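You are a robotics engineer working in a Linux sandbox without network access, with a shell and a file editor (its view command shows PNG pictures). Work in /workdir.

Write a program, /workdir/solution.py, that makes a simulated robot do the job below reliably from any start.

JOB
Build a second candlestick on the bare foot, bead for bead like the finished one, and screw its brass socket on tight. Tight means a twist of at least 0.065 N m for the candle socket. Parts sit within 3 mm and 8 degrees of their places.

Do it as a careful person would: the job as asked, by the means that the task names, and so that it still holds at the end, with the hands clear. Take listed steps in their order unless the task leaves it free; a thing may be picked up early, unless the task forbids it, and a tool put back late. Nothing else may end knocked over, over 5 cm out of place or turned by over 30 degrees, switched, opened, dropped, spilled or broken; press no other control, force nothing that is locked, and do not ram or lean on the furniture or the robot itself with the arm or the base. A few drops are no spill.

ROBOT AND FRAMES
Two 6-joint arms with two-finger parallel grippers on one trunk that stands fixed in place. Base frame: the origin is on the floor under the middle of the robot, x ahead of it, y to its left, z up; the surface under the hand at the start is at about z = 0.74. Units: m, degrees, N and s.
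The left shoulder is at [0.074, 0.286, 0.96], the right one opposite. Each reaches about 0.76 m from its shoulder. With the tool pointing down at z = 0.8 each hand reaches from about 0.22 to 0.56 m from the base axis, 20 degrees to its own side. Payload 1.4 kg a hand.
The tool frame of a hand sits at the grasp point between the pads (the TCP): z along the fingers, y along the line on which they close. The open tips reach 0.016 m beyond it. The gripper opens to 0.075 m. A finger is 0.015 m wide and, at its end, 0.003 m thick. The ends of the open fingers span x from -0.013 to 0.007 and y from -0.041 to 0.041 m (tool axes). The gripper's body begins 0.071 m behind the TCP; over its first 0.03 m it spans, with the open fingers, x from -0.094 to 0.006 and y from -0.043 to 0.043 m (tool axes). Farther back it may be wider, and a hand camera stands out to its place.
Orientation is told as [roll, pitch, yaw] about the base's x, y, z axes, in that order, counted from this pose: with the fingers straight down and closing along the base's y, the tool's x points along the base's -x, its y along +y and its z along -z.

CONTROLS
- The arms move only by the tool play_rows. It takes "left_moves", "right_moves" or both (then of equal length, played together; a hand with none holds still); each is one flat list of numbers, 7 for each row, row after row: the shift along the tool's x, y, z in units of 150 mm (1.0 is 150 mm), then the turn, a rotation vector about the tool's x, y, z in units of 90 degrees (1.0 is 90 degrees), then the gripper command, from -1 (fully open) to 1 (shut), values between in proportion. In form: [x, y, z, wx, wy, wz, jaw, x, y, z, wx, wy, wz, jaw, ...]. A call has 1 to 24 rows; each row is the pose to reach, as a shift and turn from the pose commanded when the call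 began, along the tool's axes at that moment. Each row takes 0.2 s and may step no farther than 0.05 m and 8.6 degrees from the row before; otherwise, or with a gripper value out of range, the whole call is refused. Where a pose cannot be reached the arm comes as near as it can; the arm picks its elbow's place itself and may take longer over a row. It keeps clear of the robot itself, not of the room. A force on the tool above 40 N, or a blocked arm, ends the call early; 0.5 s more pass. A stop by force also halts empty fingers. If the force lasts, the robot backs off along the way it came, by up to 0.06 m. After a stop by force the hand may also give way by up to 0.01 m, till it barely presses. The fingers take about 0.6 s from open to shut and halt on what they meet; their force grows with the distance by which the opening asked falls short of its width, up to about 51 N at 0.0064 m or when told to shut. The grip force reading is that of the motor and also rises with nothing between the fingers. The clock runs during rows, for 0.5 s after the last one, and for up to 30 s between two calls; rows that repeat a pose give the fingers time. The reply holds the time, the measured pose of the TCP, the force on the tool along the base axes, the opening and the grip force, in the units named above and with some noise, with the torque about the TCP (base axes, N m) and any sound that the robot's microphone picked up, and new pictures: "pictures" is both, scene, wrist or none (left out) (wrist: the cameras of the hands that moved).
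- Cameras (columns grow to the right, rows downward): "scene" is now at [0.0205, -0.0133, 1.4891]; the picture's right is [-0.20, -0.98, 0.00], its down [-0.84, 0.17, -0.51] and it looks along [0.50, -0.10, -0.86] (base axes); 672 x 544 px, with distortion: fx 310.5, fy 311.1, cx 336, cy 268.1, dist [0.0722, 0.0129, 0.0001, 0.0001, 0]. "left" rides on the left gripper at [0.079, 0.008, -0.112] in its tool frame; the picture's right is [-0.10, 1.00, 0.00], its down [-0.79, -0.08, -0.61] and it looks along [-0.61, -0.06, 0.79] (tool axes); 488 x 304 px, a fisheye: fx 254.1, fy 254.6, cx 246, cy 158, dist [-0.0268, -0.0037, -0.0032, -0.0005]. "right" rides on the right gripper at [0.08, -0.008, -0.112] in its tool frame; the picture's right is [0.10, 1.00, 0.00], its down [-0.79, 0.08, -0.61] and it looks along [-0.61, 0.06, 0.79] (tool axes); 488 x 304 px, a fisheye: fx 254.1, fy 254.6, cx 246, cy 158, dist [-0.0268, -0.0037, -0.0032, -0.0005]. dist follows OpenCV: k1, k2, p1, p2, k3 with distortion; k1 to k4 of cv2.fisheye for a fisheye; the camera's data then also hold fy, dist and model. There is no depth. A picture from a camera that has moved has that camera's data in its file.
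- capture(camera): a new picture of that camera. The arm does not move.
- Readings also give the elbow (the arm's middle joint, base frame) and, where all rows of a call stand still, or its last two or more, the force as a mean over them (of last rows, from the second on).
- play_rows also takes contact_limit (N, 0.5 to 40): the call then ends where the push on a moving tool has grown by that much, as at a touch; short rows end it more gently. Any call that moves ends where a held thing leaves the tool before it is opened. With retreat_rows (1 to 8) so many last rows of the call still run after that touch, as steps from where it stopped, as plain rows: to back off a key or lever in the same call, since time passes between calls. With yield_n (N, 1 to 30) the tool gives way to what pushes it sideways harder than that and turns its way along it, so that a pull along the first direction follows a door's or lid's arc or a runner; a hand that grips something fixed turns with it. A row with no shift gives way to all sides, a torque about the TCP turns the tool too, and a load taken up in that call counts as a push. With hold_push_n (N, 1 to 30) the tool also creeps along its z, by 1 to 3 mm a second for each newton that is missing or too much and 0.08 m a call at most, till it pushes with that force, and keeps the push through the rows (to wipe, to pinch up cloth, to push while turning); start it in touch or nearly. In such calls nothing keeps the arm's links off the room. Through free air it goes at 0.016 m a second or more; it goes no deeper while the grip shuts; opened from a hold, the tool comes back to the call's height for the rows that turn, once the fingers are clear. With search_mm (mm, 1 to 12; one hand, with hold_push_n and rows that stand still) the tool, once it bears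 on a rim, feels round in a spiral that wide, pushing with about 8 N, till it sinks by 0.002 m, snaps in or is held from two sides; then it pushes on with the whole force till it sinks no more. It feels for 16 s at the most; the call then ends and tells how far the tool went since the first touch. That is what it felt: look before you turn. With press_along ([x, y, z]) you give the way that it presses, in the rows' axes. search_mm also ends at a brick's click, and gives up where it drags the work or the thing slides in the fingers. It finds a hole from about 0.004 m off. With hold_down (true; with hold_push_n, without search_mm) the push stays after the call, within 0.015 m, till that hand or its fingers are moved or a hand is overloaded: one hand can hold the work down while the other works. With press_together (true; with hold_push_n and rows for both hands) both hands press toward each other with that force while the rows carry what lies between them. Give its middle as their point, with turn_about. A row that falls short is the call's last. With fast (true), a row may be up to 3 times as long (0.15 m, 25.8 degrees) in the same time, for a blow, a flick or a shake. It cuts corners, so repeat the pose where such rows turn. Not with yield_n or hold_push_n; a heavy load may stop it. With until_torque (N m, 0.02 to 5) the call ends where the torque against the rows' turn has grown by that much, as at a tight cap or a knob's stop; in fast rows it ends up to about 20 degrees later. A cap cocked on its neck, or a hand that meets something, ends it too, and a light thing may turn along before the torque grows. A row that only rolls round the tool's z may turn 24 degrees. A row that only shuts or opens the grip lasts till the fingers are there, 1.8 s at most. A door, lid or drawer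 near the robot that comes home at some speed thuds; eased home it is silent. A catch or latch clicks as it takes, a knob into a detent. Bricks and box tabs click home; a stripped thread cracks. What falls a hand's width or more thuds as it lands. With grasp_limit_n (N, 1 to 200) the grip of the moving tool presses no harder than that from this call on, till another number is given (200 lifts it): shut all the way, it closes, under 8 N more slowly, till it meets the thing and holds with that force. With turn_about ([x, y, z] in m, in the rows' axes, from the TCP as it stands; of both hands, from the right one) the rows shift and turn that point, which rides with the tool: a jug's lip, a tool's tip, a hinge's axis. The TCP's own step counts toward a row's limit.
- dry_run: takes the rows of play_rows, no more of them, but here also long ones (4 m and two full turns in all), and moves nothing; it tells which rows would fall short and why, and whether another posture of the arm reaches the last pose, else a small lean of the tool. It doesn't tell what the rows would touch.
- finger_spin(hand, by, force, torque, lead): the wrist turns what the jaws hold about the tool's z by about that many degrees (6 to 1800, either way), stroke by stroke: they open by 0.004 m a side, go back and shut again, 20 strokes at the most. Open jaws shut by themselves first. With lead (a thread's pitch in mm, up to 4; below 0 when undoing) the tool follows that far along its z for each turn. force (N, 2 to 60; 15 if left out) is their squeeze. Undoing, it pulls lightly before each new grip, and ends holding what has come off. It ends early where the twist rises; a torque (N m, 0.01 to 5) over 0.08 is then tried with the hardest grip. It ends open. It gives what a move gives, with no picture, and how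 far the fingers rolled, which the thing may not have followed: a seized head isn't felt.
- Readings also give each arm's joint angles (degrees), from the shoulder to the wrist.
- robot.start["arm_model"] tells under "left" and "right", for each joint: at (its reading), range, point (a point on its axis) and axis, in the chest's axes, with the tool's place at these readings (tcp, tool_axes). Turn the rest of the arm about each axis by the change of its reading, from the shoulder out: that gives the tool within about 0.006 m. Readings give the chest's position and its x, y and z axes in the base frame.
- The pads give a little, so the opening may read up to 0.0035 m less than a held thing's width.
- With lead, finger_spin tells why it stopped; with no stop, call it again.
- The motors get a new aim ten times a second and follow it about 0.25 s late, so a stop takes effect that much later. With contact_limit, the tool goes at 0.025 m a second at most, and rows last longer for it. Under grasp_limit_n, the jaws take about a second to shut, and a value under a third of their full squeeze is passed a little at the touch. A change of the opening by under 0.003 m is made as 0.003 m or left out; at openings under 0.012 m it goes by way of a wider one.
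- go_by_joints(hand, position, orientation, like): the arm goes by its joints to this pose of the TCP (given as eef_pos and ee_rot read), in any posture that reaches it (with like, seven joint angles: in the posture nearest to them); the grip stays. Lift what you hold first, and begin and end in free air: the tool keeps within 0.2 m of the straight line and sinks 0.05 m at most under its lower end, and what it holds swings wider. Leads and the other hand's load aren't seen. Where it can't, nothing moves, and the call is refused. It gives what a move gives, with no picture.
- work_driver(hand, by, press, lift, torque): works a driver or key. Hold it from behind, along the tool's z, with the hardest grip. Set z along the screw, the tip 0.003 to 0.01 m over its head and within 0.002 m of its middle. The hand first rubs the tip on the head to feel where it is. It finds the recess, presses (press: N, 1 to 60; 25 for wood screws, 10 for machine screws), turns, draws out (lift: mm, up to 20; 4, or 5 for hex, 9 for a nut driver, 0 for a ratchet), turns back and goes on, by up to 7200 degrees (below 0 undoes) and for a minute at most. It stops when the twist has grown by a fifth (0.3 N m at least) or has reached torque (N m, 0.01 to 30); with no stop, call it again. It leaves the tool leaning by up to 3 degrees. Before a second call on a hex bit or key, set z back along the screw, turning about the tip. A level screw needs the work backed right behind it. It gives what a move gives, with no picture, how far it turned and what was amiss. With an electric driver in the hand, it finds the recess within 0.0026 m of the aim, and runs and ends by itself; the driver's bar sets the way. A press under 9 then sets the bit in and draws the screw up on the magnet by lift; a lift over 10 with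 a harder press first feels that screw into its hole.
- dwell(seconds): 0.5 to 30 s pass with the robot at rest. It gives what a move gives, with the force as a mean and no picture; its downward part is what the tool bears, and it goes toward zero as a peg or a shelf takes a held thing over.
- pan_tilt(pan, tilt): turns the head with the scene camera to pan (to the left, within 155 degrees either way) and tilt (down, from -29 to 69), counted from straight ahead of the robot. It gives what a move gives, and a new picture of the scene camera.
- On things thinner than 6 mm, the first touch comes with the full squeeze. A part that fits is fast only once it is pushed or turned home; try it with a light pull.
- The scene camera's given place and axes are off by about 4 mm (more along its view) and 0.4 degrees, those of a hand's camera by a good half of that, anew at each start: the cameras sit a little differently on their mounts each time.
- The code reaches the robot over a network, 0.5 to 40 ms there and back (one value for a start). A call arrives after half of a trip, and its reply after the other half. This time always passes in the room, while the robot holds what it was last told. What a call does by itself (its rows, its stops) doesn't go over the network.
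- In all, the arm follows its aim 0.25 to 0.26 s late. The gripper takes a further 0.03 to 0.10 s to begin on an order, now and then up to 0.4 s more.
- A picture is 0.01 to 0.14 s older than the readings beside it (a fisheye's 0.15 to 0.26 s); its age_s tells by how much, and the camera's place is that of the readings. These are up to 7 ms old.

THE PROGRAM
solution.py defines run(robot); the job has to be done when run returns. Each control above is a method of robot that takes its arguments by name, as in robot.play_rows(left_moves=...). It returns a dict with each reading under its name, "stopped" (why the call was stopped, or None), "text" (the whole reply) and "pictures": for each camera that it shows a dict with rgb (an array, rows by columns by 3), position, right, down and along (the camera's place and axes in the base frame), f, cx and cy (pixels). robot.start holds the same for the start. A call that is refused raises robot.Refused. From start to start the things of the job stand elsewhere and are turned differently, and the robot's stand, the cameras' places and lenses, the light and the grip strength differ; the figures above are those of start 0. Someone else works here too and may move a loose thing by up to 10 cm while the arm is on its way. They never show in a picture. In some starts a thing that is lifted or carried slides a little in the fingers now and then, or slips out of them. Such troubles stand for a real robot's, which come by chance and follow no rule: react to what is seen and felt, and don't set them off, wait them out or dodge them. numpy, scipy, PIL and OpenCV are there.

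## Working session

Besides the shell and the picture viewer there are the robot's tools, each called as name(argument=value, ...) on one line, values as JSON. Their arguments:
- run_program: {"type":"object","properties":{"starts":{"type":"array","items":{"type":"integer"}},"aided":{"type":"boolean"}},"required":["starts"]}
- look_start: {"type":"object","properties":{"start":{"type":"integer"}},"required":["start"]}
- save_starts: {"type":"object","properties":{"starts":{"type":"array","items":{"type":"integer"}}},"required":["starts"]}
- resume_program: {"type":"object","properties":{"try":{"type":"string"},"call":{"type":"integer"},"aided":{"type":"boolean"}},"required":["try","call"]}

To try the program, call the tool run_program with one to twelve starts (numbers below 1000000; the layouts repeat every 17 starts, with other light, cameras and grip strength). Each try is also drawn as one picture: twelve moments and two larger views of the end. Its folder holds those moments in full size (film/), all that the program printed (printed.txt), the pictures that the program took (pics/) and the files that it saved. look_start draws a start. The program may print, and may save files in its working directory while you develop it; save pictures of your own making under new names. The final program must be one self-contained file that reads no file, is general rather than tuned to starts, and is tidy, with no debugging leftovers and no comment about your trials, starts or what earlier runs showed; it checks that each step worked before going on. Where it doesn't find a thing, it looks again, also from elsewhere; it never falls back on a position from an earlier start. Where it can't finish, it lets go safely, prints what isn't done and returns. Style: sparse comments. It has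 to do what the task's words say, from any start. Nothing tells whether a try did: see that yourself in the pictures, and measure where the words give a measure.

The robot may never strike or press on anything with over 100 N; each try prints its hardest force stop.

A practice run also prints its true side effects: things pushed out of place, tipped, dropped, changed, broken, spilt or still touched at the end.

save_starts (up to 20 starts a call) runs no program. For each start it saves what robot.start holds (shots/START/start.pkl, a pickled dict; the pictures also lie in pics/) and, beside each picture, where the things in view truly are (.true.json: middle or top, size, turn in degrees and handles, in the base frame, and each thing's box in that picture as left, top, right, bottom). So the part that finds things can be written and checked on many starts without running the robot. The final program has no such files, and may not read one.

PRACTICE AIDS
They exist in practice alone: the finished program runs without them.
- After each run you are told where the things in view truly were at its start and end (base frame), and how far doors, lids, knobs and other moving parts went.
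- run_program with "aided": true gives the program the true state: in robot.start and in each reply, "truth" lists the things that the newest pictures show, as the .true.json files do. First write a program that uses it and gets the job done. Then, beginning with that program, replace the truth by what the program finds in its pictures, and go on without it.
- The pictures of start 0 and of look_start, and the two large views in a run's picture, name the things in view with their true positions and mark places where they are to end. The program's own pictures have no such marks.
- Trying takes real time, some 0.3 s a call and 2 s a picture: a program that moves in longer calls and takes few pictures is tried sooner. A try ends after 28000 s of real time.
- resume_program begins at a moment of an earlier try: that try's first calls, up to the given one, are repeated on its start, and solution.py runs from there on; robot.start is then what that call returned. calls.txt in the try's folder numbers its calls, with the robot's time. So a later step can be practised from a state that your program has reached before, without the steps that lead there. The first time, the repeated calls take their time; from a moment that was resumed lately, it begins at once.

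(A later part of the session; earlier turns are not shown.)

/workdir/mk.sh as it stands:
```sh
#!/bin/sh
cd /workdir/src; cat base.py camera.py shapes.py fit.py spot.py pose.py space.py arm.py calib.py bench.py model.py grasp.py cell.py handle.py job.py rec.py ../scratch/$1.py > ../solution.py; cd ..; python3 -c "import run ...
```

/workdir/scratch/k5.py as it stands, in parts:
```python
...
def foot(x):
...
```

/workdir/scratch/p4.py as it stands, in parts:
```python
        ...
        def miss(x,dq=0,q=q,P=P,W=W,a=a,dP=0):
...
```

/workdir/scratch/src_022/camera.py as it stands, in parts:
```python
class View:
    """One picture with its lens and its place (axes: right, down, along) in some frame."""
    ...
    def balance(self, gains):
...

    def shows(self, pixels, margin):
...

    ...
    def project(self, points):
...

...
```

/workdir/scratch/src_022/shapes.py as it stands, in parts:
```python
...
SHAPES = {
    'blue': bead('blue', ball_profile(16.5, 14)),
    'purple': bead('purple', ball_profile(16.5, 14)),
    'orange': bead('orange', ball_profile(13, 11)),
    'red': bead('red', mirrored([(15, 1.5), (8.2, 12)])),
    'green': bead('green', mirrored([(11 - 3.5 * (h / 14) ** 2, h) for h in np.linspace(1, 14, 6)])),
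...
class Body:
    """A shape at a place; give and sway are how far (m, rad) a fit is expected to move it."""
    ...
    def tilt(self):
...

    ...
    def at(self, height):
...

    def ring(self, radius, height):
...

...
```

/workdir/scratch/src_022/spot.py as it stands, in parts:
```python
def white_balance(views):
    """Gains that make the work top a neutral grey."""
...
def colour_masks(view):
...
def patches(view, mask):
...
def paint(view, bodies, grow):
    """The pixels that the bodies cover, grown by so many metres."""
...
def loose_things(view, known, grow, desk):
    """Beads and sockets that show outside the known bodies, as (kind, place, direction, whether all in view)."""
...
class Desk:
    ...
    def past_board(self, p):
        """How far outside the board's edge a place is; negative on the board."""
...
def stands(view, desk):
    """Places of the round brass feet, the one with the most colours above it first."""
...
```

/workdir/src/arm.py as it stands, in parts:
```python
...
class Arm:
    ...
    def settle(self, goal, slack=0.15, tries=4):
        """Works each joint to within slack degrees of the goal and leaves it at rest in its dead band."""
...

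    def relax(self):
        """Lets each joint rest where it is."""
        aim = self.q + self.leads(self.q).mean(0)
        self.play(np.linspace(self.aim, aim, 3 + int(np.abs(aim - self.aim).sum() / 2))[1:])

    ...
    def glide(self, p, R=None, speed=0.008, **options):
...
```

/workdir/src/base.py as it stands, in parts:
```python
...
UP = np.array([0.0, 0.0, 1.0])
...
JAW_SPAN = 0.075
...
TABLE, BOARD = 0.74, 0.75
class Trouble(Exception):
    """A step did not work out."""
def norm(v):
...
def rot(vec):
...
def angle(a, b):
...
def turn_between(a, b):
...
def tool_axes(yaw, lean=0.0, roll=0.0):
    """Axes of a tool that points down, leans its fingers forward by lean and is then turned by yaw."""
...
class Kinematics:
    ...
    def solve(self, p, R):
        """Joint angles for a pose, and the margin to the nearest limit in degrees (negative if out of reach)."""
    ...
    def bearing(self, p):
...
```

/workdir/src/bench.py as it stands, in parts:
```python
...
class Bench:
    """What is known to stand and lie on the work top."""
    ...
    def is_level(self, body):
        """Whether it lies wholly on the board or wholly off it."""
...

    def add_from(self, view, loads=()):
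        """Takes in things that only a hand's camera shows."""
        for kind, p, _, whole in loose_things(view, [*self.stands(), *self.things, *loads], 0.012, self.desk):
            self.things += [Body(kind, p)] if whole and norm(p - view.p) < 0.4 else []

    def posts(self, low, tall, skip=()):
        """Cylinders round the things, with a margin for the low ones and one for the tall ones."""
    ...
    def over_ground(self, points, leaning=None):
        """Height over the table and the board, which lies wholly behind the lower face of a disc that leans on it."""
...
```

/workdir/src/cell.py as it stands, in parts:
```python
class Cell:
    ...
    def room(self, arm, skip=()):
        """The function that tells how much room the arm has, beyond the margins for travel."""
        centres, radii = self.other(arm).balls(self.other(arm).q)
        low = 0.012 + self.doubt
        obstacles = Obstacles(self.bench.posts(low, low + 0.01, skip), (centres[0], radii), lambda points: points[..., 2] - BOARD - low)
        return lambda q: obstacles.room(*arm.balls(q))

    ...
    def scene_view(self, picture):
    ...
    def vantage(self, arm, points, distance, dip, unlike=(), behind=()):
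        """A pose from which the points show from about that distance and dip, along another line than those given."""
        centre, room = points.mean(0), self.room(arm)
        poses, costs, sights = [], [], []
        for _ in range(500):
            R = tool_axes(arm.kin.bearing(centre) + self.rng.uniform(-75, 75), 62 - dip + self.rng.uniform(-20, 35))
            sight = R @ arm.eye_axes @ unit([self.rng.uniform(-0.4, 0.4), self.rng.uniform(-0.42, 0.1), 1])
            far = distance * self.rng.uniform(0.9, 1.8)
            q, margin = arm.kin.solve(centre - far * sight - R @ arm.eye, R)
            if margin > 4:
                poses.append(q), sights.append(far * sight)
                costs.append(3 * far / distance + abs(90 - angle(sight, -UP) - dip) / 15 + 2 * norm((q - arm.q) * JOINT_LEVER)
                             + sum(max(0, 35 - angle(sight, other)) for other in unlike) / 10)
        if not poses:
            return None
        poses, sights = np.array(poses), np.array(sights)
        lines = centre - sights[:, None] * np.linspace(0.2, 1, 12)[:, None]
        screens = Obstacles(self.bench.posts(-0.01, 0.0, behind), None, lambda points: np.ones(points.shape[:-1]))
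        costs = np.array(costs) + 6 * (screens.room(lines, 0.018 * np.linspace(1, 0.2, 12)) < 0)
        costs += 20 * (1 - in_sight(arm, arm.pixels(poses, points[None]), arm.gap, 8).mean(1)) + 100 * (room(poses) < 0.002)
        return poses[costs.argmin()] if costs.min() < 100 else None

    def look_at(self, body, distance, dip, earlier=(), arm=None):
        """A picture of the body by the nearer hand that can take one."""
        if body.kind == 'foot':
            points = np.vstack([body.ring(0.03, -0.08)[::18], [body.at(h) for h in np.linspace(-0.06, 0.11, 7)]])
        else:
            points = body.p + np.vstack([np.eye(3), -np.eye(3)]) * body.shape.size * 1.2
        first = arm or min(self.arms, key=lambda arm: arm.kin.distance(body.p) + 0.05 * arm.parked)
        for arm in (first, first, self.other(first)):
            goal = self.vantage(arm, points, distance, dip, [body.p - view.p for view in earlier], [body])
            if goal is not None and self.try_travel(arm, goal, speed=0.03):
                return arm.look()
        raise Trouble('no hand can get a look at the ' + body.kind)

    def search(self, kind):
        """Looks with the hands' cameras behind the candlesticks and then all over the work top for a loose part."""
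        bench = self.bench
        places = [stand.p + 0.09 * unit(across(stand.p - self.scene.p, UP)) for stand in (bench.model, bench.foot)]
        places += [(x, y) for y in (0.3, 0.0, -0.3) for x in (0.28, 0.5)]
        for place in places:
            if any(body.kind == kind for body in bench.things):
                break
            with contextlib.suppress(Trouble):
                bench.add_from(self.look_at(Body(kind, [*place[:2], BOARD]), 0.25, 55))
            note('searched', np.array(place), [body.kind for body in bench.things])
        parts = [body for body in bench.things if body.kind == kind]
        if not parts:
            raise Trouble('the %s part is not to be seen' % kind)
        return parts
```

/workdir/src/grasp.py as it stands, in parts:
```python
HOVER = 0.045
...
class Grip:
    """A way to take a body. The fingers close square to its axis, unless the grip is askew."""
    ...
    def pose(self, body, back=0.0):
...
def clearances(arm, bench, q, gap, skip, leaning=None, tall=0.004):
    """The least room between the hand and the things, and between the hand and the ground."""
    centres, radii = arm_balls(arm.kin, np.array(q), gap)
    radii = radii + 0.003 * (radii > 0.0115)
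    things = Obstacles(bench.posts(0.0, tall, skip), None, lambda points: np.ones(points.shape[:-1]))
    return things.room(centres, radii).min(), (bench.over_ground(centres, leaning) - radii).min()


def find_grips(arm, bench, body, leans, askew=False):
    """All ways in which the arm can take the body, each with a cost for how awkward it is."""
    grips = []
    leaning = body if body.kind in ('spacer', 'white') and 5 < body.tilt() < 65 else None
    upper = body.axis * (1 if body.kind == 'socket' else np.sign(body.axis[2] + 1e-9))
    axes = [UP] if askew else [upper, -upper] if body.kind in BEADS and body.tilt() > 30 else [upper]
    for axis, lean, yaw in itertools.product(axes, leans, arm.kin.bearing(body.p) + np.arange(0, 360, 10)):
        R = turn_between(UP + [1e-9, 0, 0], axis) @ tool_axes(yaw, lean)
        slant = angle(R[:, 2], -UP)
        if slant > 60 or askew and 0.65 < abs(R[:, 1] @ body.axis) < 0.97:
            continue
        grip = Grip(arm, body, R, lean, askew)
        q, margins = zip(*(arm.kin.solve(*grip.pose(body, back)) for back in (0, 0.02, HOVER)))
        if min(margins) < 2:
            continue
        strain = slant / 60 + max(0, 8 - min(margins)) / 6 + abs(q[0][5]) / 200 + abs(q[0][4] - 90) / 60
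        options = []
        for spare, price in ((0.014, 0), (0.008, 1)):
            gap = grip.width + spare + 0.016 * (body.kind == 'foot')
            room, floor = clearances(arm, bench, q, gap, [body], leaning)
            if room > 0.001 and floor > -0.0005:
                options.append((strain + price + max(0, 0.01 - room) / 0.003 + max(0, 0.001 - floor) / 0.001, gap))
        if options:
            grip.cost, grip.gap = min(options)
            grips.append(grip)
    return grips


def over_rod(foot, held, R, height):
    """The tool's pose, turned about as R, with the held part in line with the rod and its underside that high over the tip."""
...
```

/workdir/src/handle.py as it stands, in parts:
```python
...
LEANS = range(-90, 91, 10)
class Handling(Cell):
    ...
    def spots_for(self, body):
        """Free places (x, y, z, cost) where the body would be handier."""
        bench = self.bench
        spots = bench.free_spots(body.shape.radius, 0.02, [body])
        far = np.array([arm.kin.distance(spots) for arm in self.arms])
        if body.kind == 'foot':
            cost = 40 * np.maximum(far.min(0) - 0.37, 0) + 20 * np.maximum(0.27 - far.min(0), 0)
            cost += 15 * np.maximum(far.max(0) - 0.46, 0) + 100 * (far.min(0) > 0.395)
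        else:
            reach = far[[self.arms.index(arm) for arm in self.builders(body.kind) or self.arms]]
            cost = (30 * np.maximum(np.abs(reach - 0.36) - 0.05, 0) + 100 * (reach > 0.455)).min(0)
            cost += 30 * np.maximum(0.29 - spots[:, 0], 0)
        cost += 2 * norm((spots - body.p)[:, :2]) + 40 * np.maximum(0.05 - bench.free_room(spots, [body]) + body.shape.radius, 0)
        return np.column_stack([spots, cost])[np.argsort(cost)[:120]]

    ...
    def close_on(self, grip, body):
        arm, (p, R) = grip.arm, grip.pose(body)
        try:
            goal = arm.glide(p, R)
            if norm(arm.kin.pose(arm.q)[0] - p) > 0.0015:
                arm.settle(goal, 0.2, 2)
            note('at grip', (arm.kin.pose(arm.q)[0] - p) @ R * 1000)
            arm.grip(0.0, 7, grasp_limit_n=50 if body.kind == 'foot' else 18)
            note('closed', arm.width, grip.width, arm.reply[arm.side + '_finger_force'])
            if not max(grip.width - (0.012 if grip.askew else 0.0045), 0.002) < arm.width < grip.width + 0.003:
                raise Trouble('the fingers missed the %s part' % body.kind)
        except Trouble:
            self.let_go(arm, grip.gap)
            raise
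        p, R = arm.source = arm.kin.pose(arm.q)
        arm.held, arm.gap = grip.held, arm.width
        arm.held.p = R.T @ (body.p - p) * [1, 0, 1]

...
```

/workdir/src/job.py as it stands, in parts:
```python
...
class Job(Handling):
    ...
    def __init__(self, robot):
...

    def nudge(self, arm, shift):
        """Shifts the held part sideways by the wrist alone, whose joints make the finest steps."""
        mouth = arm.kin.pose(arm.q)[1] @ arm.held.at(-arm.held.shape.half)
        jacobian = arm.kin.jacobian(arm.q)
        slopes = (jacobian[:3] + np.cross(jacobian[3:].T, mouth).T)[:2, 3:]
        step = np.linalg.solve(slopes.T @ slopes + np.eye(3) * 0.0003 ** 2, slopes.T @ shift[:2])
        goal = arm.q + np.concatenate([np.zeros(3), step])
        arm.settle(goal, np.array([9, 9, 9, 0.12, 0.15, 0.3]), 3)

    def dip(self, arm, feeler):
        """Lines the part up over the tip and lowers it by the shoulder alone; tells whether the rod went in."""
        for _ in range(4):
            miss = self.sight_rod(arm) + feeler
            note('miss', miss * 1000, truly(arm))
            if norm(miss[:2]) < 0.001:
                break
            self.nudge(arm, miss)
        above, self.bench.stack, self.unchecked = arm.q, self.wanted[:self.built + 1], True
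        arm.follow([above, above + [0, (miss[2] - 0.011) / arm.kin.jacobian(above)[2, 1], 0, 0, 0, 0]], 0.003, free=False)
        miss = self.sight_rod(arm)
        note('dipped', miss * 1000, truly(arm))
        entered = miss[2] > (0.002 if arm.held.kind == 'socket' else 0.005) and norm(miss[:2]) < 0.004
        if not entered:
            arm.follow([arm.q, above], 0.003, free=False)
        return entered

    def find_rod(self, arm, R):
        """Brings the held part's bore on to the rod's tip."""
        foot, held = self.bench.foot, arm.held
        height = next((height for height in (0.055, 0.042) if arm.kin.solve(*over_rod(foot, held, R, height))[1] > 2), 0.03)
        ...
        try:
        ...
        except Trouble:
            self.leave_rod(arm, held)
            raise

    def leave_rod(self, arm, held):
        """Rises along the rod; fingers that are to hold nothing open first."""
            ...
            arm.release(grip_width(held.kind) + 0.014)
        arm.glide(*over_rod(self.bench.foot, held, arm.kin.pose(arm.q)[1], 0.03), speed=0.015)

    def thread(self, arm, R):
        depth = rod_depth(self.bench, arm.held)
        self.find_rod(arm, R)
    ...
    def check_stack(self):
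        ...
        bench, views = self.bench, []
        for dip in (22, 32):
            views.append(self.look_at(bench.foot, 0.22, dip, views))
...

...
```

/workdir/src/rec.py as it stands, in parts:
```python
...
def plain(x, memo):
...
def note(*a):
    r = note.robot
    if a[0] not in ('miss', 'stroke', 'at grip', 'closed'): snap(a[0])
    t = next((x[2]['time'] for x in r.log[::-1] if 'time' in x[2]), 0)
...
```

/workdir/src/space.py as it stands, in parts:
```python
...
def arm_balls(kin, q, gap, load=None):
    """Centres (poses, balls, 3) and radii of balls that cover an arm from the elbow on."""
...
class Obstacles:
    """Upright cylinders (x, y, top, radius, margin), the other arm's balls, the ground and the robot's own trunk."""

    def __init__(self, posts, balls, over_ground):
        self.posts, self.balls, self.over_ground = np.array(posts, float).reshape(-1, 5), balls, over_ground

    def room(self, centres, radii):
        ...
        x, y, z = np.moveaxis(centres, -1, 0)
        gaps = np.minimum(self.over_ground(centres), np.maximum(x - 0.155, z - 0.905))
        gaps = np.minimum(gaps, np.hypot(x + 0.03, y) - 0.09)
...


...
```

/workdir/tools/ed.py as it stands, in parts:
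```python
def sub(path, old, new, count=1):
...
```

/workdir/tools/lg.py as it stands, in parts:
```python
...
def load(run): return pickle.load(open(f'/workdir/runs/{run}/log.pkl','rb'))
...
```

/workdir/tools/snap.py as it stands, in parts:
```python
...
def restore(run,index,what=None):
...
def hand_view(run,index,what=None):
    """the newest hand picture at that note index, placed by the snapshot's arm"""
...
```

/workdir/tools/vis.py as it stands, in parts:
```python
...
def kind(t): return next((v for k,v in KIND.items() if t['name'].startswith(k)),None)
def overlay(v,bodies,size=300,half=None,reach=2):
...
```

```bash
cd /workdir && cat > scratch/h5.py <<'EOF'
import sys; sys.path.insert(0,'/workdir/tools')
from snap import *
job,L=restore('025_start3',335,'grip'); a=job.arms[1]; kw=L[335][1]
p0,R0=a.plain.pose(a.aim)
for row in np.array(kw['right_moves']).reshape(-1,7)[:5]:
    q,m=a.plain.solve(p0+R0@row[:3]*.15,R0@rot(row[3:6]*math.pi/2))
    for kin in (a.plain,a.kin):
        c,r=arm_balls(kin,q,.075); c=c[0]; g=np.maximum(c[:,0]-.145,c[:,2]-.893)-r; i=g.argmin(); print('%.4f'%g[i],i,c[i],r[i],end=' | ')
    print()
job,L=restore('025_start3',163,'examined'); bench=job.bench
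body=[b for b in bench.things if b.kind=='spacer' and b.tilt()>20][0]; print(body.p,body.axis,[(b.kind,b.p) for b in bench.things],bench.foot.p,bench.desk.past_board(body.p))
upper=body.axis*np.sign(body.axis[2])
for arm in job.arms:
  for lean in LEANS:
    best=[]
    for yaw in arm.kin.bearing(body.p)+np.arange(0,360,10):
        R=turn_between(UP,upper)@tool_axes(yaw,lean); slant=angle(R[:,2],-UP)
        if slant>60: continue
        grip=Grip(arm,body,R,lean,False)
        q,m=zip(*(arm.kin.solve(*grip.pose(body,b)) for b in (0,.02,HOVER)))
        if min(m)<2: continue
        room,floor=clearances(arm,bench,q,grip.width+.008,[body],body)
        best.append((round(min(room,floor*3),4),int(yaw),int(slant),round(room,4),round(floor,4)))
    if best: print(arm.side,lean,len(best),[tuple(map(float,b)) for b in sorted(best)[::-1][:2]])
EOF
python3 scratch/h5.py
```

```text
0.0169 46 [ 0.179 -0.148  0.842] 0.0175 | 0.0221 46 [ 0.185 -0.151  0.841] 0.0175 | 
0.0145 46 [ 0.177 -0.149  0.843] 0.0175 | 0.0197 46 [ 0.182 -0.151  0.843] 0.0175 | 
0.0122 46 [ 0.175 -0.149  0.845] 0.0175 | 0.0173 46 [ 0.18  -0.152  0.844] 0.0175 | 
0.0083 46 [ 0.171 -0.149  0.852] 0.0175 | 0.0133 46 [ 0.176 -0.151  0.852] 0.0175 | 
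0.0173 46 [ 0.18  -0.144  0.855] 0.0175 | 0.0221 46 [ 0.185 -0.147  0.854] 0.0175 | 
[ 0.249 -0.173  0.751] [-0.602 -0.012  0.798] [('red', array([ 0.461, -0.194,  0.762])), ('orange', array([0.226, 0.168, 0.751])), ('spacer', array([ 0.249, -0.173,  0.751])), ('socket', array([ 0.287, -0.056,  0.769])), ('spacer', array([ 0.366, -0.057,  0.755])), ('green', array([ 0.48 , -0.136,  0.754])), ('purple', array([ 0.302, -0.262,  0.764])), ('white', array([0.257, 0.072, 0.746])), ('black', array([0.363, 0.049, 0.764]))] [ 0.354 -0.161  0.834] 0.009159675554119298
left -80 3 [(-0.1182, 33.0, 50.0, -0.0385, -0.0394), (-0.1425, 43.0, 54.0, -0.0357, -0.0475)]
left -70 5 [(-0.0615, 23.0, 37.0, -0.0279, -0.0205), (-0.0629, 33.0, 41.0, -0.0269, -0.021)]
left -60 5 [(-0.0327, 23.0, 28.0, -0.0327, -0.0043), (-0.0375, 33.0, 32.0, -0.025, -0.0125)]
left -50 6 [(-0.0204, 43.0, 31.0, -0.0204, -0.0044), (-0.0239, 13.0, 15.0, -0.0239, -0.0013)]
left -40 5 [(-0.0102, 33.0, 20.0, -0.0102, 0.0023), (-0.0124, 13.0, 8.0, -0.0124, 0.0009)]
left -30 6 [(-0.0307, 3.0, 7.0, -0.0307, 0.001), (-0.0308, 13.0, 9.0, -0.0308, 0.0017)]
left -20 9 [(-0.0481, 43.0, 25.0, -0.0481, 0.0011), (-0.0502, 33.0, 22.0, -0.0502, 0.0024)]
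left -10 12 [(-0.0607, 43.0, 30.0, -0.0607, 0.0005), (-0.0654, 33.0, 29.0, -0.0654, 0.0018)]
left 0 24 [(-0.0489, 283.0, 37.0, -0.0489, -0.003), (-0.0508, 273.0, 37.0, -0.0508, -0.0029)]
left 10 23 [(-0.0534, 283.0, 40.0, -0.0534, -0.0027), (-0.0564, 273.0, 38.0, -0.0564, -0.0026)]
left 20 22 [(-0.0515, 183.0, 17.0, -0.0515, 0.0019), (-0.0516, 173.0, 17.0, -0.0516, 0.0019)]
left 30 14 [(-0.0318, 183.0, 7.0, -0.0318, 0.0015), (-0.0331, 173.0, 8.0, -0.0331, 0.0015)]
left 40 11 [(-0.016, 183.0, 3.0, -0.016, 0.0011), (-0.0189, 193.0, 8.0, -0.0189, 0.0011)]
left 50 9 [(-0.0093, 203.0, 19.0, -0.0093, 0.0002), (-0.0103, 193.0, 15.0, -0.0103, -0.0009)]
left 60 7 [(-0.0006, 203.0, 28.0, 0.0054, -0.0002), (-0.0008, 213.0, 32.0, 0.0003, -0.0003)]
left 70 5 [(-0.0057, 223.0, 46.0, 0.0061, -0.0019), (-0.0094, 233.0, 51.0, -0.0019, -0.0031)]
left 80 4 [(-0.021, 223.0, 54.0, -0.0164, -0.007), (-0.0307, 213.0, 50.0, -0.0307, -0.0006)]
right -90 3 [(-0.1289, 353.0, 53.0, -0.0519, -0.043), (-0.144, 343.0, 54.0, -0.0517, -0.048)]
right -80 8 [(-0.0657, 363.0, 43.0, -0.0379, -0.0219), (-0.0715, 353.0, 43.0, -0.0346, -0.0238)]
right -70 12 [(-0.0419, 363.0, 33.0, -0.0419, -0.0123), (-0.043, 353.0, 33.0, -0.0258, -0.0143)]
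right -60 16 [(-0.0214, 373.0, 24.0, -0.0214, -0.003), (-0.025, 333.0, 30.0, -0.0159, -0.0083)]
right -50 18 [(-0.012, 333.0, 22.0, -0.012, -0.0007), (-0.0198, 323.0, 28.0, -0.0198, -0.0031)]
right -40 19 [(-0.0076, 333.0, 17.0, -0.0076, 0.001), (-0.0096, 33.0, 20.0, -0.0096, 0.0023)]
right -30 19 [(-0.0307, 363.0, 7.0, -0.0307, 0.001), (-0.0307, 353.0, 8.0, -0.0307, 0.001)]
right -20 24 [(-0.039, 73.0, 35.0, -0.039, -0.002), (-0.0416, 83.0, 39.0, -0.0416, -0.0028)]
right -10 23 [(-0.0411, 73.0, 35.0, -0.0411, -0.0018), (-0.0461, 83.0, 36.0, -0.0461, -0.0023)]
right 0 21 [(-0.0503, 83.0, 37.0, -0.0503, -0.003), (-0.0532, 73.0, 37.0, -0.0532, -0.0029)]
right 10 9 [(-0.0622, 93.0, 37.0, -0.0622, -0.0025), (-0.0685, 103.0, 35.0, -0.0685, -0.0019)]
right 20 3 [(-0.0566, 163.0, 18.0, -0.0566, 0.0028), (-0.0612, 153.0, 21.0, -0.0612, 0.0029)]
right 30 1 [(-0.0471, 143.0, 21.0, -0.0471, 0.0022)]
```

```bash
cd /workdir && sed -n 60,160p src/spot.py; cat > scratch/h6.py <<'EOF'
import sys; sys.path.insert(0,'/workdir/tools')
from snap import *
job,L=restore('025_start6',270,'searched'); P=np.array([.573,.014,.755]); ims=[]
for i,x in enumerate(L[:293]):
    pic=(x[2].get('pictures') or {})
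    if 'scene' in pic and i>40 and x[0]=='capture':
        v=job.scene_view(pic['scene']); T=loose_things(v,job.bench.stands(),.004,job.bench.desk)
        print(i,[(k,p.round(3)) for k,p,_,_ in T if norm(p-P)<.03],end=';')
        if i>230: ims.append(overlay(v,[Body('spacer',P)],300,30))
for i in (270,279,281):
    j,v=hand_view('025_start6',i,'searched'); ims.append(overlay(v,[Body('spacer',P)],300,60)); print(v.project(P),[(k,p.round(3),w) for k,p,_,w in loose_things(v,j.bench.stands(),.012,j.bench.desk)])
cv2.imwrite('scratch/m.png',np.hstack(ims)[...,::-1])
EOF
python3 scratch/h6.py
```

```text
    closed = cv2.morphologyEx(mask.astype(np.uint8), cv2.MORPH_CLOSE, kernel)
    cv2.drawContours(filled, cv2.findContours(closed, cv2.RETR_EXTERNAL, cv2.CHAIN_APPROX_SIMPLE)[0], -1, 1, -1)
    inner = cv2.erode(view.free.astype(np.uint8), np.ones((5, 5)))
    found = []
    for contour in cv2.findContours(cv2.morphologyEx(filled, cv2.MORPH_OPEN, kernel), cv2.RETR_EXTERNAL, cv2.CHAIN_APPROX_NONE)[0]:
        hull = cv2.convexHull(contour)
        if len(hull) >= 4 and cv2.contourArea(hull) >= 6:
            solid = cv2.contourArea(contour) / cv2.contourArea(hull)
            whole = inner[contour[:, 0, 1], contour[:, 0, 0]].all() and solid > 0.88
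            found += [Patch(view, hull[:, 0], whole)] if solid > 0.6 else []
    return [patch for patch in found if patch.squat and patch.sight[2] < -0.1]


def paint(view, bodies, grow):
    """The pixels that the bodies cover, grown by so many metres."""
    mask = np.zeros(view.rgb.shape[:2], np.uint8)
    for body in bodies:
        far = max((body.p - view.p) @ view.R[:, 2], 0)
        for piece in body.pieces() if far > 0.02 else []:
            hull = np.round(hull_of(view.project(piece))).astype(np.int32)
            cv2.fillConvexPoly(mask, hull, 1)
            cv2.polylines(mask, [hull], True, 1, 1 + int(2 * grow * view.focal[0] / norm(body.p - view.p)))
    return mask > 0


def loose_things(view, known, grow, desk):
    """Beads and sockets that show outside the known bodies, as (kind, place, direction, whether all in view)."""
    masks, taken, found = colour_masks(view), paint(view, known, grow), []
    for colour in COLOURS:
        for patch in patches(view, masks[colour] & ~taken):
            kind = colour if colour != 'brass' else 'socket' if patch.at(BOARD)[1] > 0.0157 else 'spacer'
            shape = SHAPES[kind]
            p, radius = patch.at(desk.level(patch.at(BOARD + shape.half)[0]) + shape.half)
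            if 0.55 < radius / shape.radius < 1.4 and desk.holds(p):
                found.append((kind, p, patch.sight @ view.R, patch.whole and radius > 0.75 * shape.radius))
                taken |= paint(view, [Body(kind, p)], 0.002)
    return found


class Desk:
    """The board and the work top round it, from a picture of the scene camera."""

    def __init__(self, view):
        masks, kernel = colour_masks(view), np.ones((3, 3))

        def patch(mask, level, within):
            count, labels = cv2.connectedComponents(cv2.morphologyEx(mask.astype(np.uint8), cv2.MORPH_OPEN, kernel), connectivity=4)
            pixels = np.argwhere(labels > 0)[:, ::-1]
            points = view.on_level(pixels, level)[:, :2]
            near = within(points)
            if near.sum() < 500:
                raise Trouble('the board is not in sight')
            names = labels[pixels[near, 1], pixels[near, 0]]
            return np.float32(points[near][names == np.bincount(names).argmax()])

        board = patch(masks['board'], BOARD, lambda p: (np.abs(p - [0.48, 0]) < [0.33, 0.55]).all(1))
        centre, sides, turn = cv2.minAreaRect(board)
        self.centre, self.halves = np.array(centre), np.array(sides) / 2 + 0.005
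        self.axes = turns(2, math.radians(turn))[:2, :2]
        self.top = hull_of(patch(masks['table'], TABLE, lambda p: (np.abs(self.past_board(p) - 0.15) < 0.145) & (p[:, 0] > 0.18)))

    def past_board(self, p):
        """How far outside the board's edge a place is; negative on the board."""
        out = np.abs((np.asarray(p)[..., :2] - self.centre) @ self.axes) - self.halves
        return np.where((out > 0).all(-1), norm(out), out.max(-1))

    def level(self, p):
        return np.where(self.past_board(p) < 0, BOARD, TABLE)

    def holds(self, p):
        return self.past_board(p) < 0.2 and depth_inside(self.top, p[None, :2])[0] > -0.005


def stands(view, desk):
    """Places of the round brass feet, the one with the most colours above it first."""
    masks = colour_masks(view)
    rows, columns = np.indices(view.free.shape)
    brass, found = masks['brass'].astype(np.float32), []
    grid = np.stack(np.meshgrid(np.arange(0.16, 0.8, 0.003), np.arange(-0.55, 0.55, 0.003), [TABLE + 0.012], indexing='ij'), -1)[:, :, 0]
    at = np.float32(view.project(grid))
    ring = np.hypot(*(np.indices((41, 41)) - 20)) * 0.003
    inner, outer = (ring < 0.045) & (ring > 0.02), (ring > 0.051) & (ring < 0.06)
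    score = cv2.filter2D(cv2.remap(brass, at[..., 0], at[..., 1], cv2.INTER_LINEAR), -1, inner / inner.sum() - outer / outer.sum())
    score[desk.past_board(grid) > 0.2] = 0
    while len(found) < 2 and score.max() > 0.4:
        p = grid[np.unravel_index(score.argmax(), score.shape)]
        score[norm(grid - p) < 0.085] = 0
        found.append(p)
    gay = np.any([masks[name] for name in ('red', 'green', 'blue', 'white', 'purple')], 0).astype(np.float32)

    def colours(p):
        at = np.float32(view.project(p + np.outer(np.linspace(0.02, 0.14, 30), UP)))
        return -cv2.remap(gay, at[:, 0], at[:, 1], cv2.INTER_LINEAR).mean()

    return sorted(found, key=colours)
50 [('spacer', array([0.573, 0.015, 0.756]))];56 [];78 [];86 [];106 [('spacer', array([0.573, 0.015, 0.756]))];137 [('spacer', array([0.573, 0.015, 0.756]))];167 [('spacer', array([0.573, 0.015, 0.756]))];199 [('spacer', array([0.573, 0.015, 0.756]))];235 [];267 [];288 [('spacer', array([0.573, 0.015, 0.756]))];[209.526 106.125] [('socket', array([ 0.526, -0.199,  0.769]), np.False_), ('purple', array([ 0.453, -0.298,  0.764]), np.True_), ('black', array([0.506, 0.018, 0.764]), np.True_)]
[478.904 -24.716] [('orange', array([ 0.581, -0.299,  0.761]), np.True_), ('socket', array([ 0.526, -0.2  ,  0.769]), False), ('purple', array([ 0.454, -0.299,  0.764]), np.False_)]
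[308.889 108.632] [('spacer', array([0.573, 0.013, 0.756]), np.False_), ('purple', array([ 0.453, -0.298,  0.764]), np.True_), ('black', array([0.506, 0.017, 0.764]), np.True_)]
```

View /workdir/scratch/m.png

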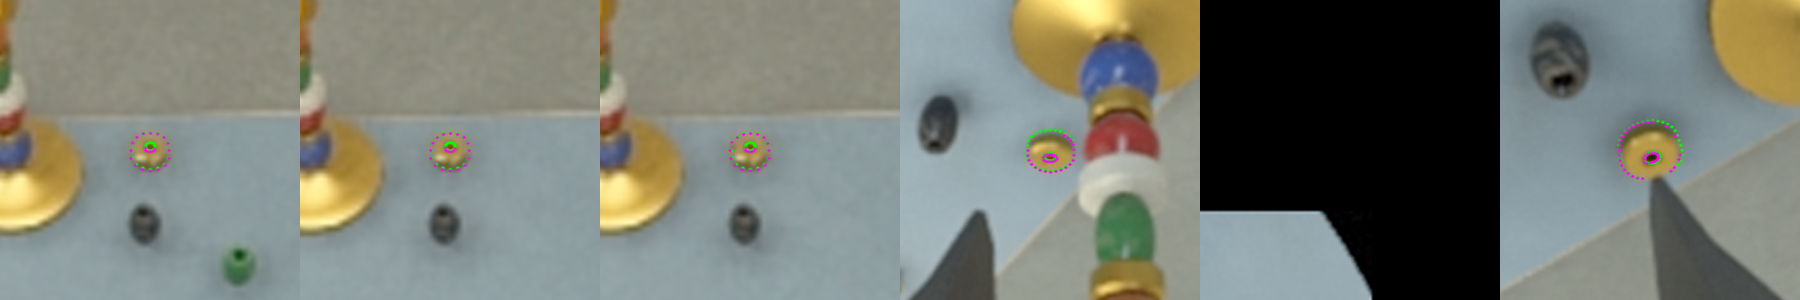

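```bash
cd /workdir && cat > scratch/h7.py <<'EOF'
import sys; sys.path.insert(0,'/workdir/tools')
from snap import *
job,L=restore('025_start6',270,'searched'); P=np.array([.573,.014,.755]); ims=[]
for i in (235,267,288):
    v=job.scene_view(L[i][2]['pictures']['scene']); c,r=v.project(P).astype(int)
    m=colour_masks(v)['brass'][r-6:r+7,c-6:c+7]
    hsv=cv2.cvtColor(cv2.GaussianBlur(v.light,(0,0),.6),cv2.COLOR_RGB2HSV)[r-6:r+7,c-6:c+7]
    for a,b in zip(m,hsv): print(''.join('#' if x else '.' for x in a),' '.join('%2d'%(100*s) if h<90 else ' -' for h,s,_ in b)) if i==235 else None
    print([(p.at(.756)[0].round(3),round(p.at(.756)[1],4)) for p in patches(v,colour_masks(v)['brass']) if norm(p.at(.756)[0]-P)<.03])
EOF
python3 scratch/h7.py
```

```text
.............  -  -  -  -  -  -  -  -  -  -  -  -  -
.............  -  -  -  -  -  -  -  -  -  -  -  -  -
.............  -  -  -  -  -  -  -  -  -  -  -  -  -
.............  -  -  -  -  -  3  8  8  2  -  -  -  -
.............  -  -  -  - 17 32 37 36 28 14  -  -  -
.....####....  -  -  - 14 37 53 64 61 48 32  6  -  -
.....####....  -  -  - 21 45 63 81 79 59 41 12  -  -
.....####....  -  -  - 22 41 55 67 65 55 43 14  -  -
......###....  -  -  - 13 28 41 55 52 48 39  7  -  -
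......#......  -  -  -  - 22 40 51 45 40 20  -  -  -
.............  -  -  -  -  - 10 20 19  9  -  -  -  -
.............  -  -  -  -  -  -  -  -  -  -  -  -  -
.............  -  -  -  -  -  -  -  -  -  -  -  -  -
[(array([0.572, 0.014, 0.756]), np.float64(0.0069))]
[(array([0.572, 0.014, 0.756]), np.float64(0.0069))]
[(array([0.573, 0.015, 0.756]), np.float64(0.0075))]
```

```bash
cd /workdir && cat > scratch/s1.py <<'EOF'
import sys,glob; sys.path.insert(0,'/workdir/tools')
from snap import *
import os
D=[]
for d in sorted(glob.glob('runs/01[356]_*')+glob.glob('runs/02[345]_*')):
    run=d.split('/')[1]
    if not os.path.exists(d+'/log.pkl'): continue
    L=load(run); k=0
    for x in L[1:]:
        pic=(x[2].get('pictures') or {}).get('scene')
        if pic and x[0] in('pan_tilt','capture') and x[2].get('truth'):
            k+=1
            if k in (1,2,4,6): D.append((run,k,pic,x[2]['truth']))
pickle.dump(D,open('scratch/scenes.pkl','wb')); print(len(D))
EOF
python3 scratch/s1.py; cat > scratch/s2.py <<'EOF'
import sys,glob; sys.path.insert(0,'/workdir/tools')
from snap import *
D=pickle.load(open('scratch/scenes.pkl','rb')); R={}; miss=[]; false=[]
for run,k,pic,T in D:
    v=View(pic); v.balance(white_balance([v]))
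    try: b=Bench(v)
    except Trouble as e: print(run,k,e); continue
    T=[(kind(t),np.array(t['centre']),t['tilt']) for t in T if kind(t) and kind(t)!='foot']
    on=[t for t in T if norm((t[1]-b.foot.p)[:2])<.02]; b.stack=['blue', 'spacer', 'red', 'white', 'green', 'spacer', 'orange','socket'][:len(on)]
    F=loose_things(v,b.stands(),.004,b.desk); hid=paint(v,b.stands(),.008)
    for kd,p,tilt in T:
        if norm((p-b.foot.p)[:2])<.02: continue
        c,r=v.project(p).astype(int)
        ps=[(norm(q.at(p[2])[0]-p),q.at(p[2])[1]) for q in patches(v,colour_masks(v)[SHAPES[kd].colour])]
        if ps and min(ps)[0]<.02 and not hid[r,c]: R.setdefault(kd,[]).append(min(ps)[1]/SHAPES[kd].radius)
        if not any(f[0]==kd and norm(f[1]-p)<.025 for f in F) and not hid[r,c]: miss.append((run,k,kd,tilt,[f[0] for f in F if norm(f[1]-p)<.025]))
    false+=[(run,k,f[0],f[1].round(2).tolist()) for f in F if not any(t[0]==f[0] and norm(f[1]-t[1])<.025 for t in T) and f[0] not in('black','purple') and sum(t[0]==f[0] for t in T)==1+(f[0]=='spacer')]
for kd,r in R.items(): print(kd,len(r),np.percentile(r,[0,2,10,50,90,100]).round(2))
print('miss',len(miss),miss); print('false',len(false),false)
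EOF
python3 scratch/s2.py
```

```text
90
013_start102 2 the two feet are not both in sight
blue 82 [0.82 0.86 0.91 0.97 1.02 1.06]
spacer 178 [0.53 0.59 0.68 0.76 0.92 1.06]
red 89 [0.77 0.79 0.81 0.85 0.93 0.94]
white 89 [0.87 0.87 0.98 1.02 1.06 1.08]
green 89 [0.92 0.94 0.96 1.04 1.08 1.16]
orange 89 [0.75 0.75 0.79 0.86 0.97 1.03]
socket 89 [0.78 0.78 0.79 0.93 0.96 0.98]
purple 83 [0.96 0.98 0.99 1.01 1.03 1.04]
black 7 [0.74 0.74 0.76 0.8  0.84 0.85]
miss 1 [('025_start6', 4, 'spacer', 0, [])]
false 3 [('013_start105', 2, 'red', [0.37, 0.33, 0.75]), ('013_start105', 2, 'orange', [0.4, 0.39, 0.75]), ('013_start105', 2, 'green', [0.38, 0.36, 0.75])]
```

```bash
cd /workdir && cat > scratch/ed2.py <<'EOF'
import sys; sys.path.insert(0,'tools')
from ed import sub
sub('spot.py','if 0.55 < radius / shape.radius < 1.4 and','if 0.42 < radius / shape.radius < 1.4 and')
sub('spot.py','cv2.contourArea(hull) >= 6','cv2.contourArea(hull) >= 4')
sub('bench.py','''    def add_from(self, view, loads=()):
        """Takes in things that only a hand's camera shows."""''','''    def add_from(self, view, loads=(), sought=None):
        """Takes in things that only a hand's camera shows; of the kind that is sought a glimpse will do."""''')
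sub('bench.py','if whole and norm(p - view.p) < 0.4 else []','if (whole or kind == sought) and norm(p - view.p) < 0.4 else []')
sub('cell.py',"0.25, 55))","0.25, 55), sought=kind)")
sub('cell.py','''            points = np.vstack([body.ring(0.03, -0.08)[::18], [body.at(h) for h in np.linspace(-0.06, 0.11, 7)]])''',
'''            points = np.vstack([body.ring(0.03, -0.08)[::18]] + [body.ring(0.012, h)[::18] for h in np.linspace(-0.05, 0.11, 6)])''')
sub('cell.py','''        obstacles = Obstacles(self.bench.posts(low, low + 0.01, skip), (centres[0], radii), lambda points: points[..., 2] - BOARD - low)
''','''        obstacles = Obstacles(self.bench.posts(low, low + 0.01, skip), (centres[0], radii), BOARD + low, 0.012)
''')
sub('cell.py','''Obstacles(self.bench.posts(-0.01, 0.0, behind), None, lambda points: np.ones(points.shape[:-1]))''','''Obstacles(self.bench.posts(-0.01, 0.0, behind))''')
sub('grasp.py','''Obstacles(bench.posts(0.0, tall, skip), None, lambda points: np.ones(points.shape[:-1]))''','''Obstacles(bench.posts(0.0, tall, skip))''')
sub('space.py','''    def __init__(self, posts, balls, over_ground):
        self.posts, self.balls, self.over_ground = np.array(posts, float).reshape(-1, 5), balls, over_ground
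''','''    def __init__(self, posts, balls=None, ground=0.0, off_trunk=0.0):
        self.posts, self.balls, self.ground, self.off_trunk = np.array(posts, float).reshape(-1, 5), balls, ground, off_trunk
''')
sub('space.py','''np.minimum(self.over_ground(centres), np.maximum(x - 0.155, z - 0.905))''','''np.minimum(z - self.ground, np.maximum(x - 0.155, z - 0.905) - self.off_trunk)''')
sub('grasp.py','((0.014, 0), (0.008, 1))','((0.024, 0), (0.014, 0.4), (0.008, 1.4))')
sub('grasp.py','''0.016 * (body.kind == 'foot')''','''0.01 * (body.kind == 'foot')''')
sub('arm.py','''    def relax(self):''','''    def nudge(self, point, shift, axes):
        """Shifts a point of the tool along two axes by the wrist alone, whose joints make the finest steps."""
        jacobian = self.kin.jacobian(self.q)
        slopes = axes @ (jacobian[:3] + np.cross(jacobian[3:].T, self.kin.pose(self.q)[1] @ point).T)[:, 3:]
        step = np.linalg.solve(slopes.T @ slopes + np.eye(3) * 0.0003 ** 2, slopes.T @ axes @ shift)
        self.settle(self.q + np.concatenate([np.zeros(3), step]), np.array([9, 9, 9, 0.12, 0.15, 0.3]), 3)

    def home_in(self, p, R):
        """Goes straight to a pose and works off what is left; gives the last miss in the tool's axes."""
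        goal = self.glide(p, R)
        for tries_left in range(4, -1, -1):
            miss = (p - self.kin.pose(self.q)[0]) @ R
            note('homing', miss * 1000, (goal - self.q).round(1))
            if abs(miss[2]) > 0.002 and tries_left > 1:
                self.settle(goal, np.array([9, 0.2, 0.3, 9, 9, 9]), 1)
            elif norm(miss[:2]) > 0.0015 and tries_left:
                self.nudge(np.zeros(3), R @ miss, R.T[:2])
            else:
                return miss

    def relax(self):''')
sub('job.py','''    def nudge(self, arm, shift):
        """Shifts the held part sideways by the wrist alone, whose joints make the finest steps."""
        mouth = arm.kin.pose(arm.q)[1] @ arm.held.at(-arm.held.shape.half)
        jacobian = arm.kin.jacobian(arm.q)
        slopes = (jacobian[:3] + np.cross(jacobian[3:].T, mouth).T)[:2, 3:]
        step = np.linalg.solve(slopes.T @ slopes + np.eye(3) * 0.0003 ** 2, slopes.T @ shift[:2])
        goal = arm.q + np.concatenate([np.zeros(3), step])
        arm.settle(goal, np.array([9, 9, 9, 0.12, 0.15, 0.3]), 3)

''','')
sub('job.py','self.nudge(arm, miss)','arm.nudge(arm.held.at(-arm.held.shape.half), miss, np.eye(3)[:2])')
sub('handle.py','''            goal = arm.glide(p, R)
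            if norm(arm.kin.pose(arm.q)[0] - p) > 0.0015:
                arm.settle(goal, 0.2, 2)
            note('at grip', (arm.kin.pose(arm.q)[0] - p) @ R * 1000)
''','''            if norm(arm.home_in(p, R)) > 0.0055:
                raise Trouble('the fingers do not get round the %s part' % body.kind)
            note('at grip', (arm.kin.pose(arm.q)[0] - p) @ R * 1000)
''')
sub('job.py','''        arm.glide(*over_rod(self.bench.foot, held, arm.kin.pose(arm.q)[1], 0.03), speed=0.015)
''','''        arm.glide(*over_rod(self.bench.foot, held, arm.kin.pose(arm.q)[1], 0.03), speed=0.015)
        if not arm.held:
            arm.grip(JAW_SPAN)
''')
sub('job.py','''            self.leave_rod(arm, held)
        arm.grip(JAW_SPAN)
''','''            self.leave_rod(arm, held)
''')
sub('job.py','for dip in (22, 32):','for dip in (22, 32, 26):')
sub('handle.py','''+ 100 * (far.min(0) > 0.395)
''','''+ 100 * (far.min(0) > 0.395)
            cost += sum(np.maximum(0.17 - norm((spots - thing.p)[:, :2]), 0) * (10 if bench.is_level(thing) else 40) for thing in bench.things)
''')
sub('rec.py',"('miss', 'stroke', 'at grip', 'closed')","('miss', 'stroke', 'at grip', 'closed', 'homing')")
EOF
python3 scratch/ed2.py && grep -n "Obstacles(" src/*.py && ./mk.sh e14 && python3 scratch/s2.py | tail -2
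```

```text
src/cell.py:22:        obstacles = Obstacles(self.bench.posts(low, low + 0.01, skip), (centres[0], radii), BOARD + low, 0.012)
src/cell.py:105:        screens = Obstacles(self.bench.posts(-0.01, 0.0, behind))
src/grasp.py:44:    things = Obstacles(bench.posts(0.0, tall, skip))
miss 0 []
false 3 [('013_start105', 2, 'red', [0.37, 0.33, 0.75]), ('013_start105', 2, 'orange', [0.4, 0.39, 0.75]), ('013_start105', 2, 'green', [0.38, 0.36, 0.75])]
```

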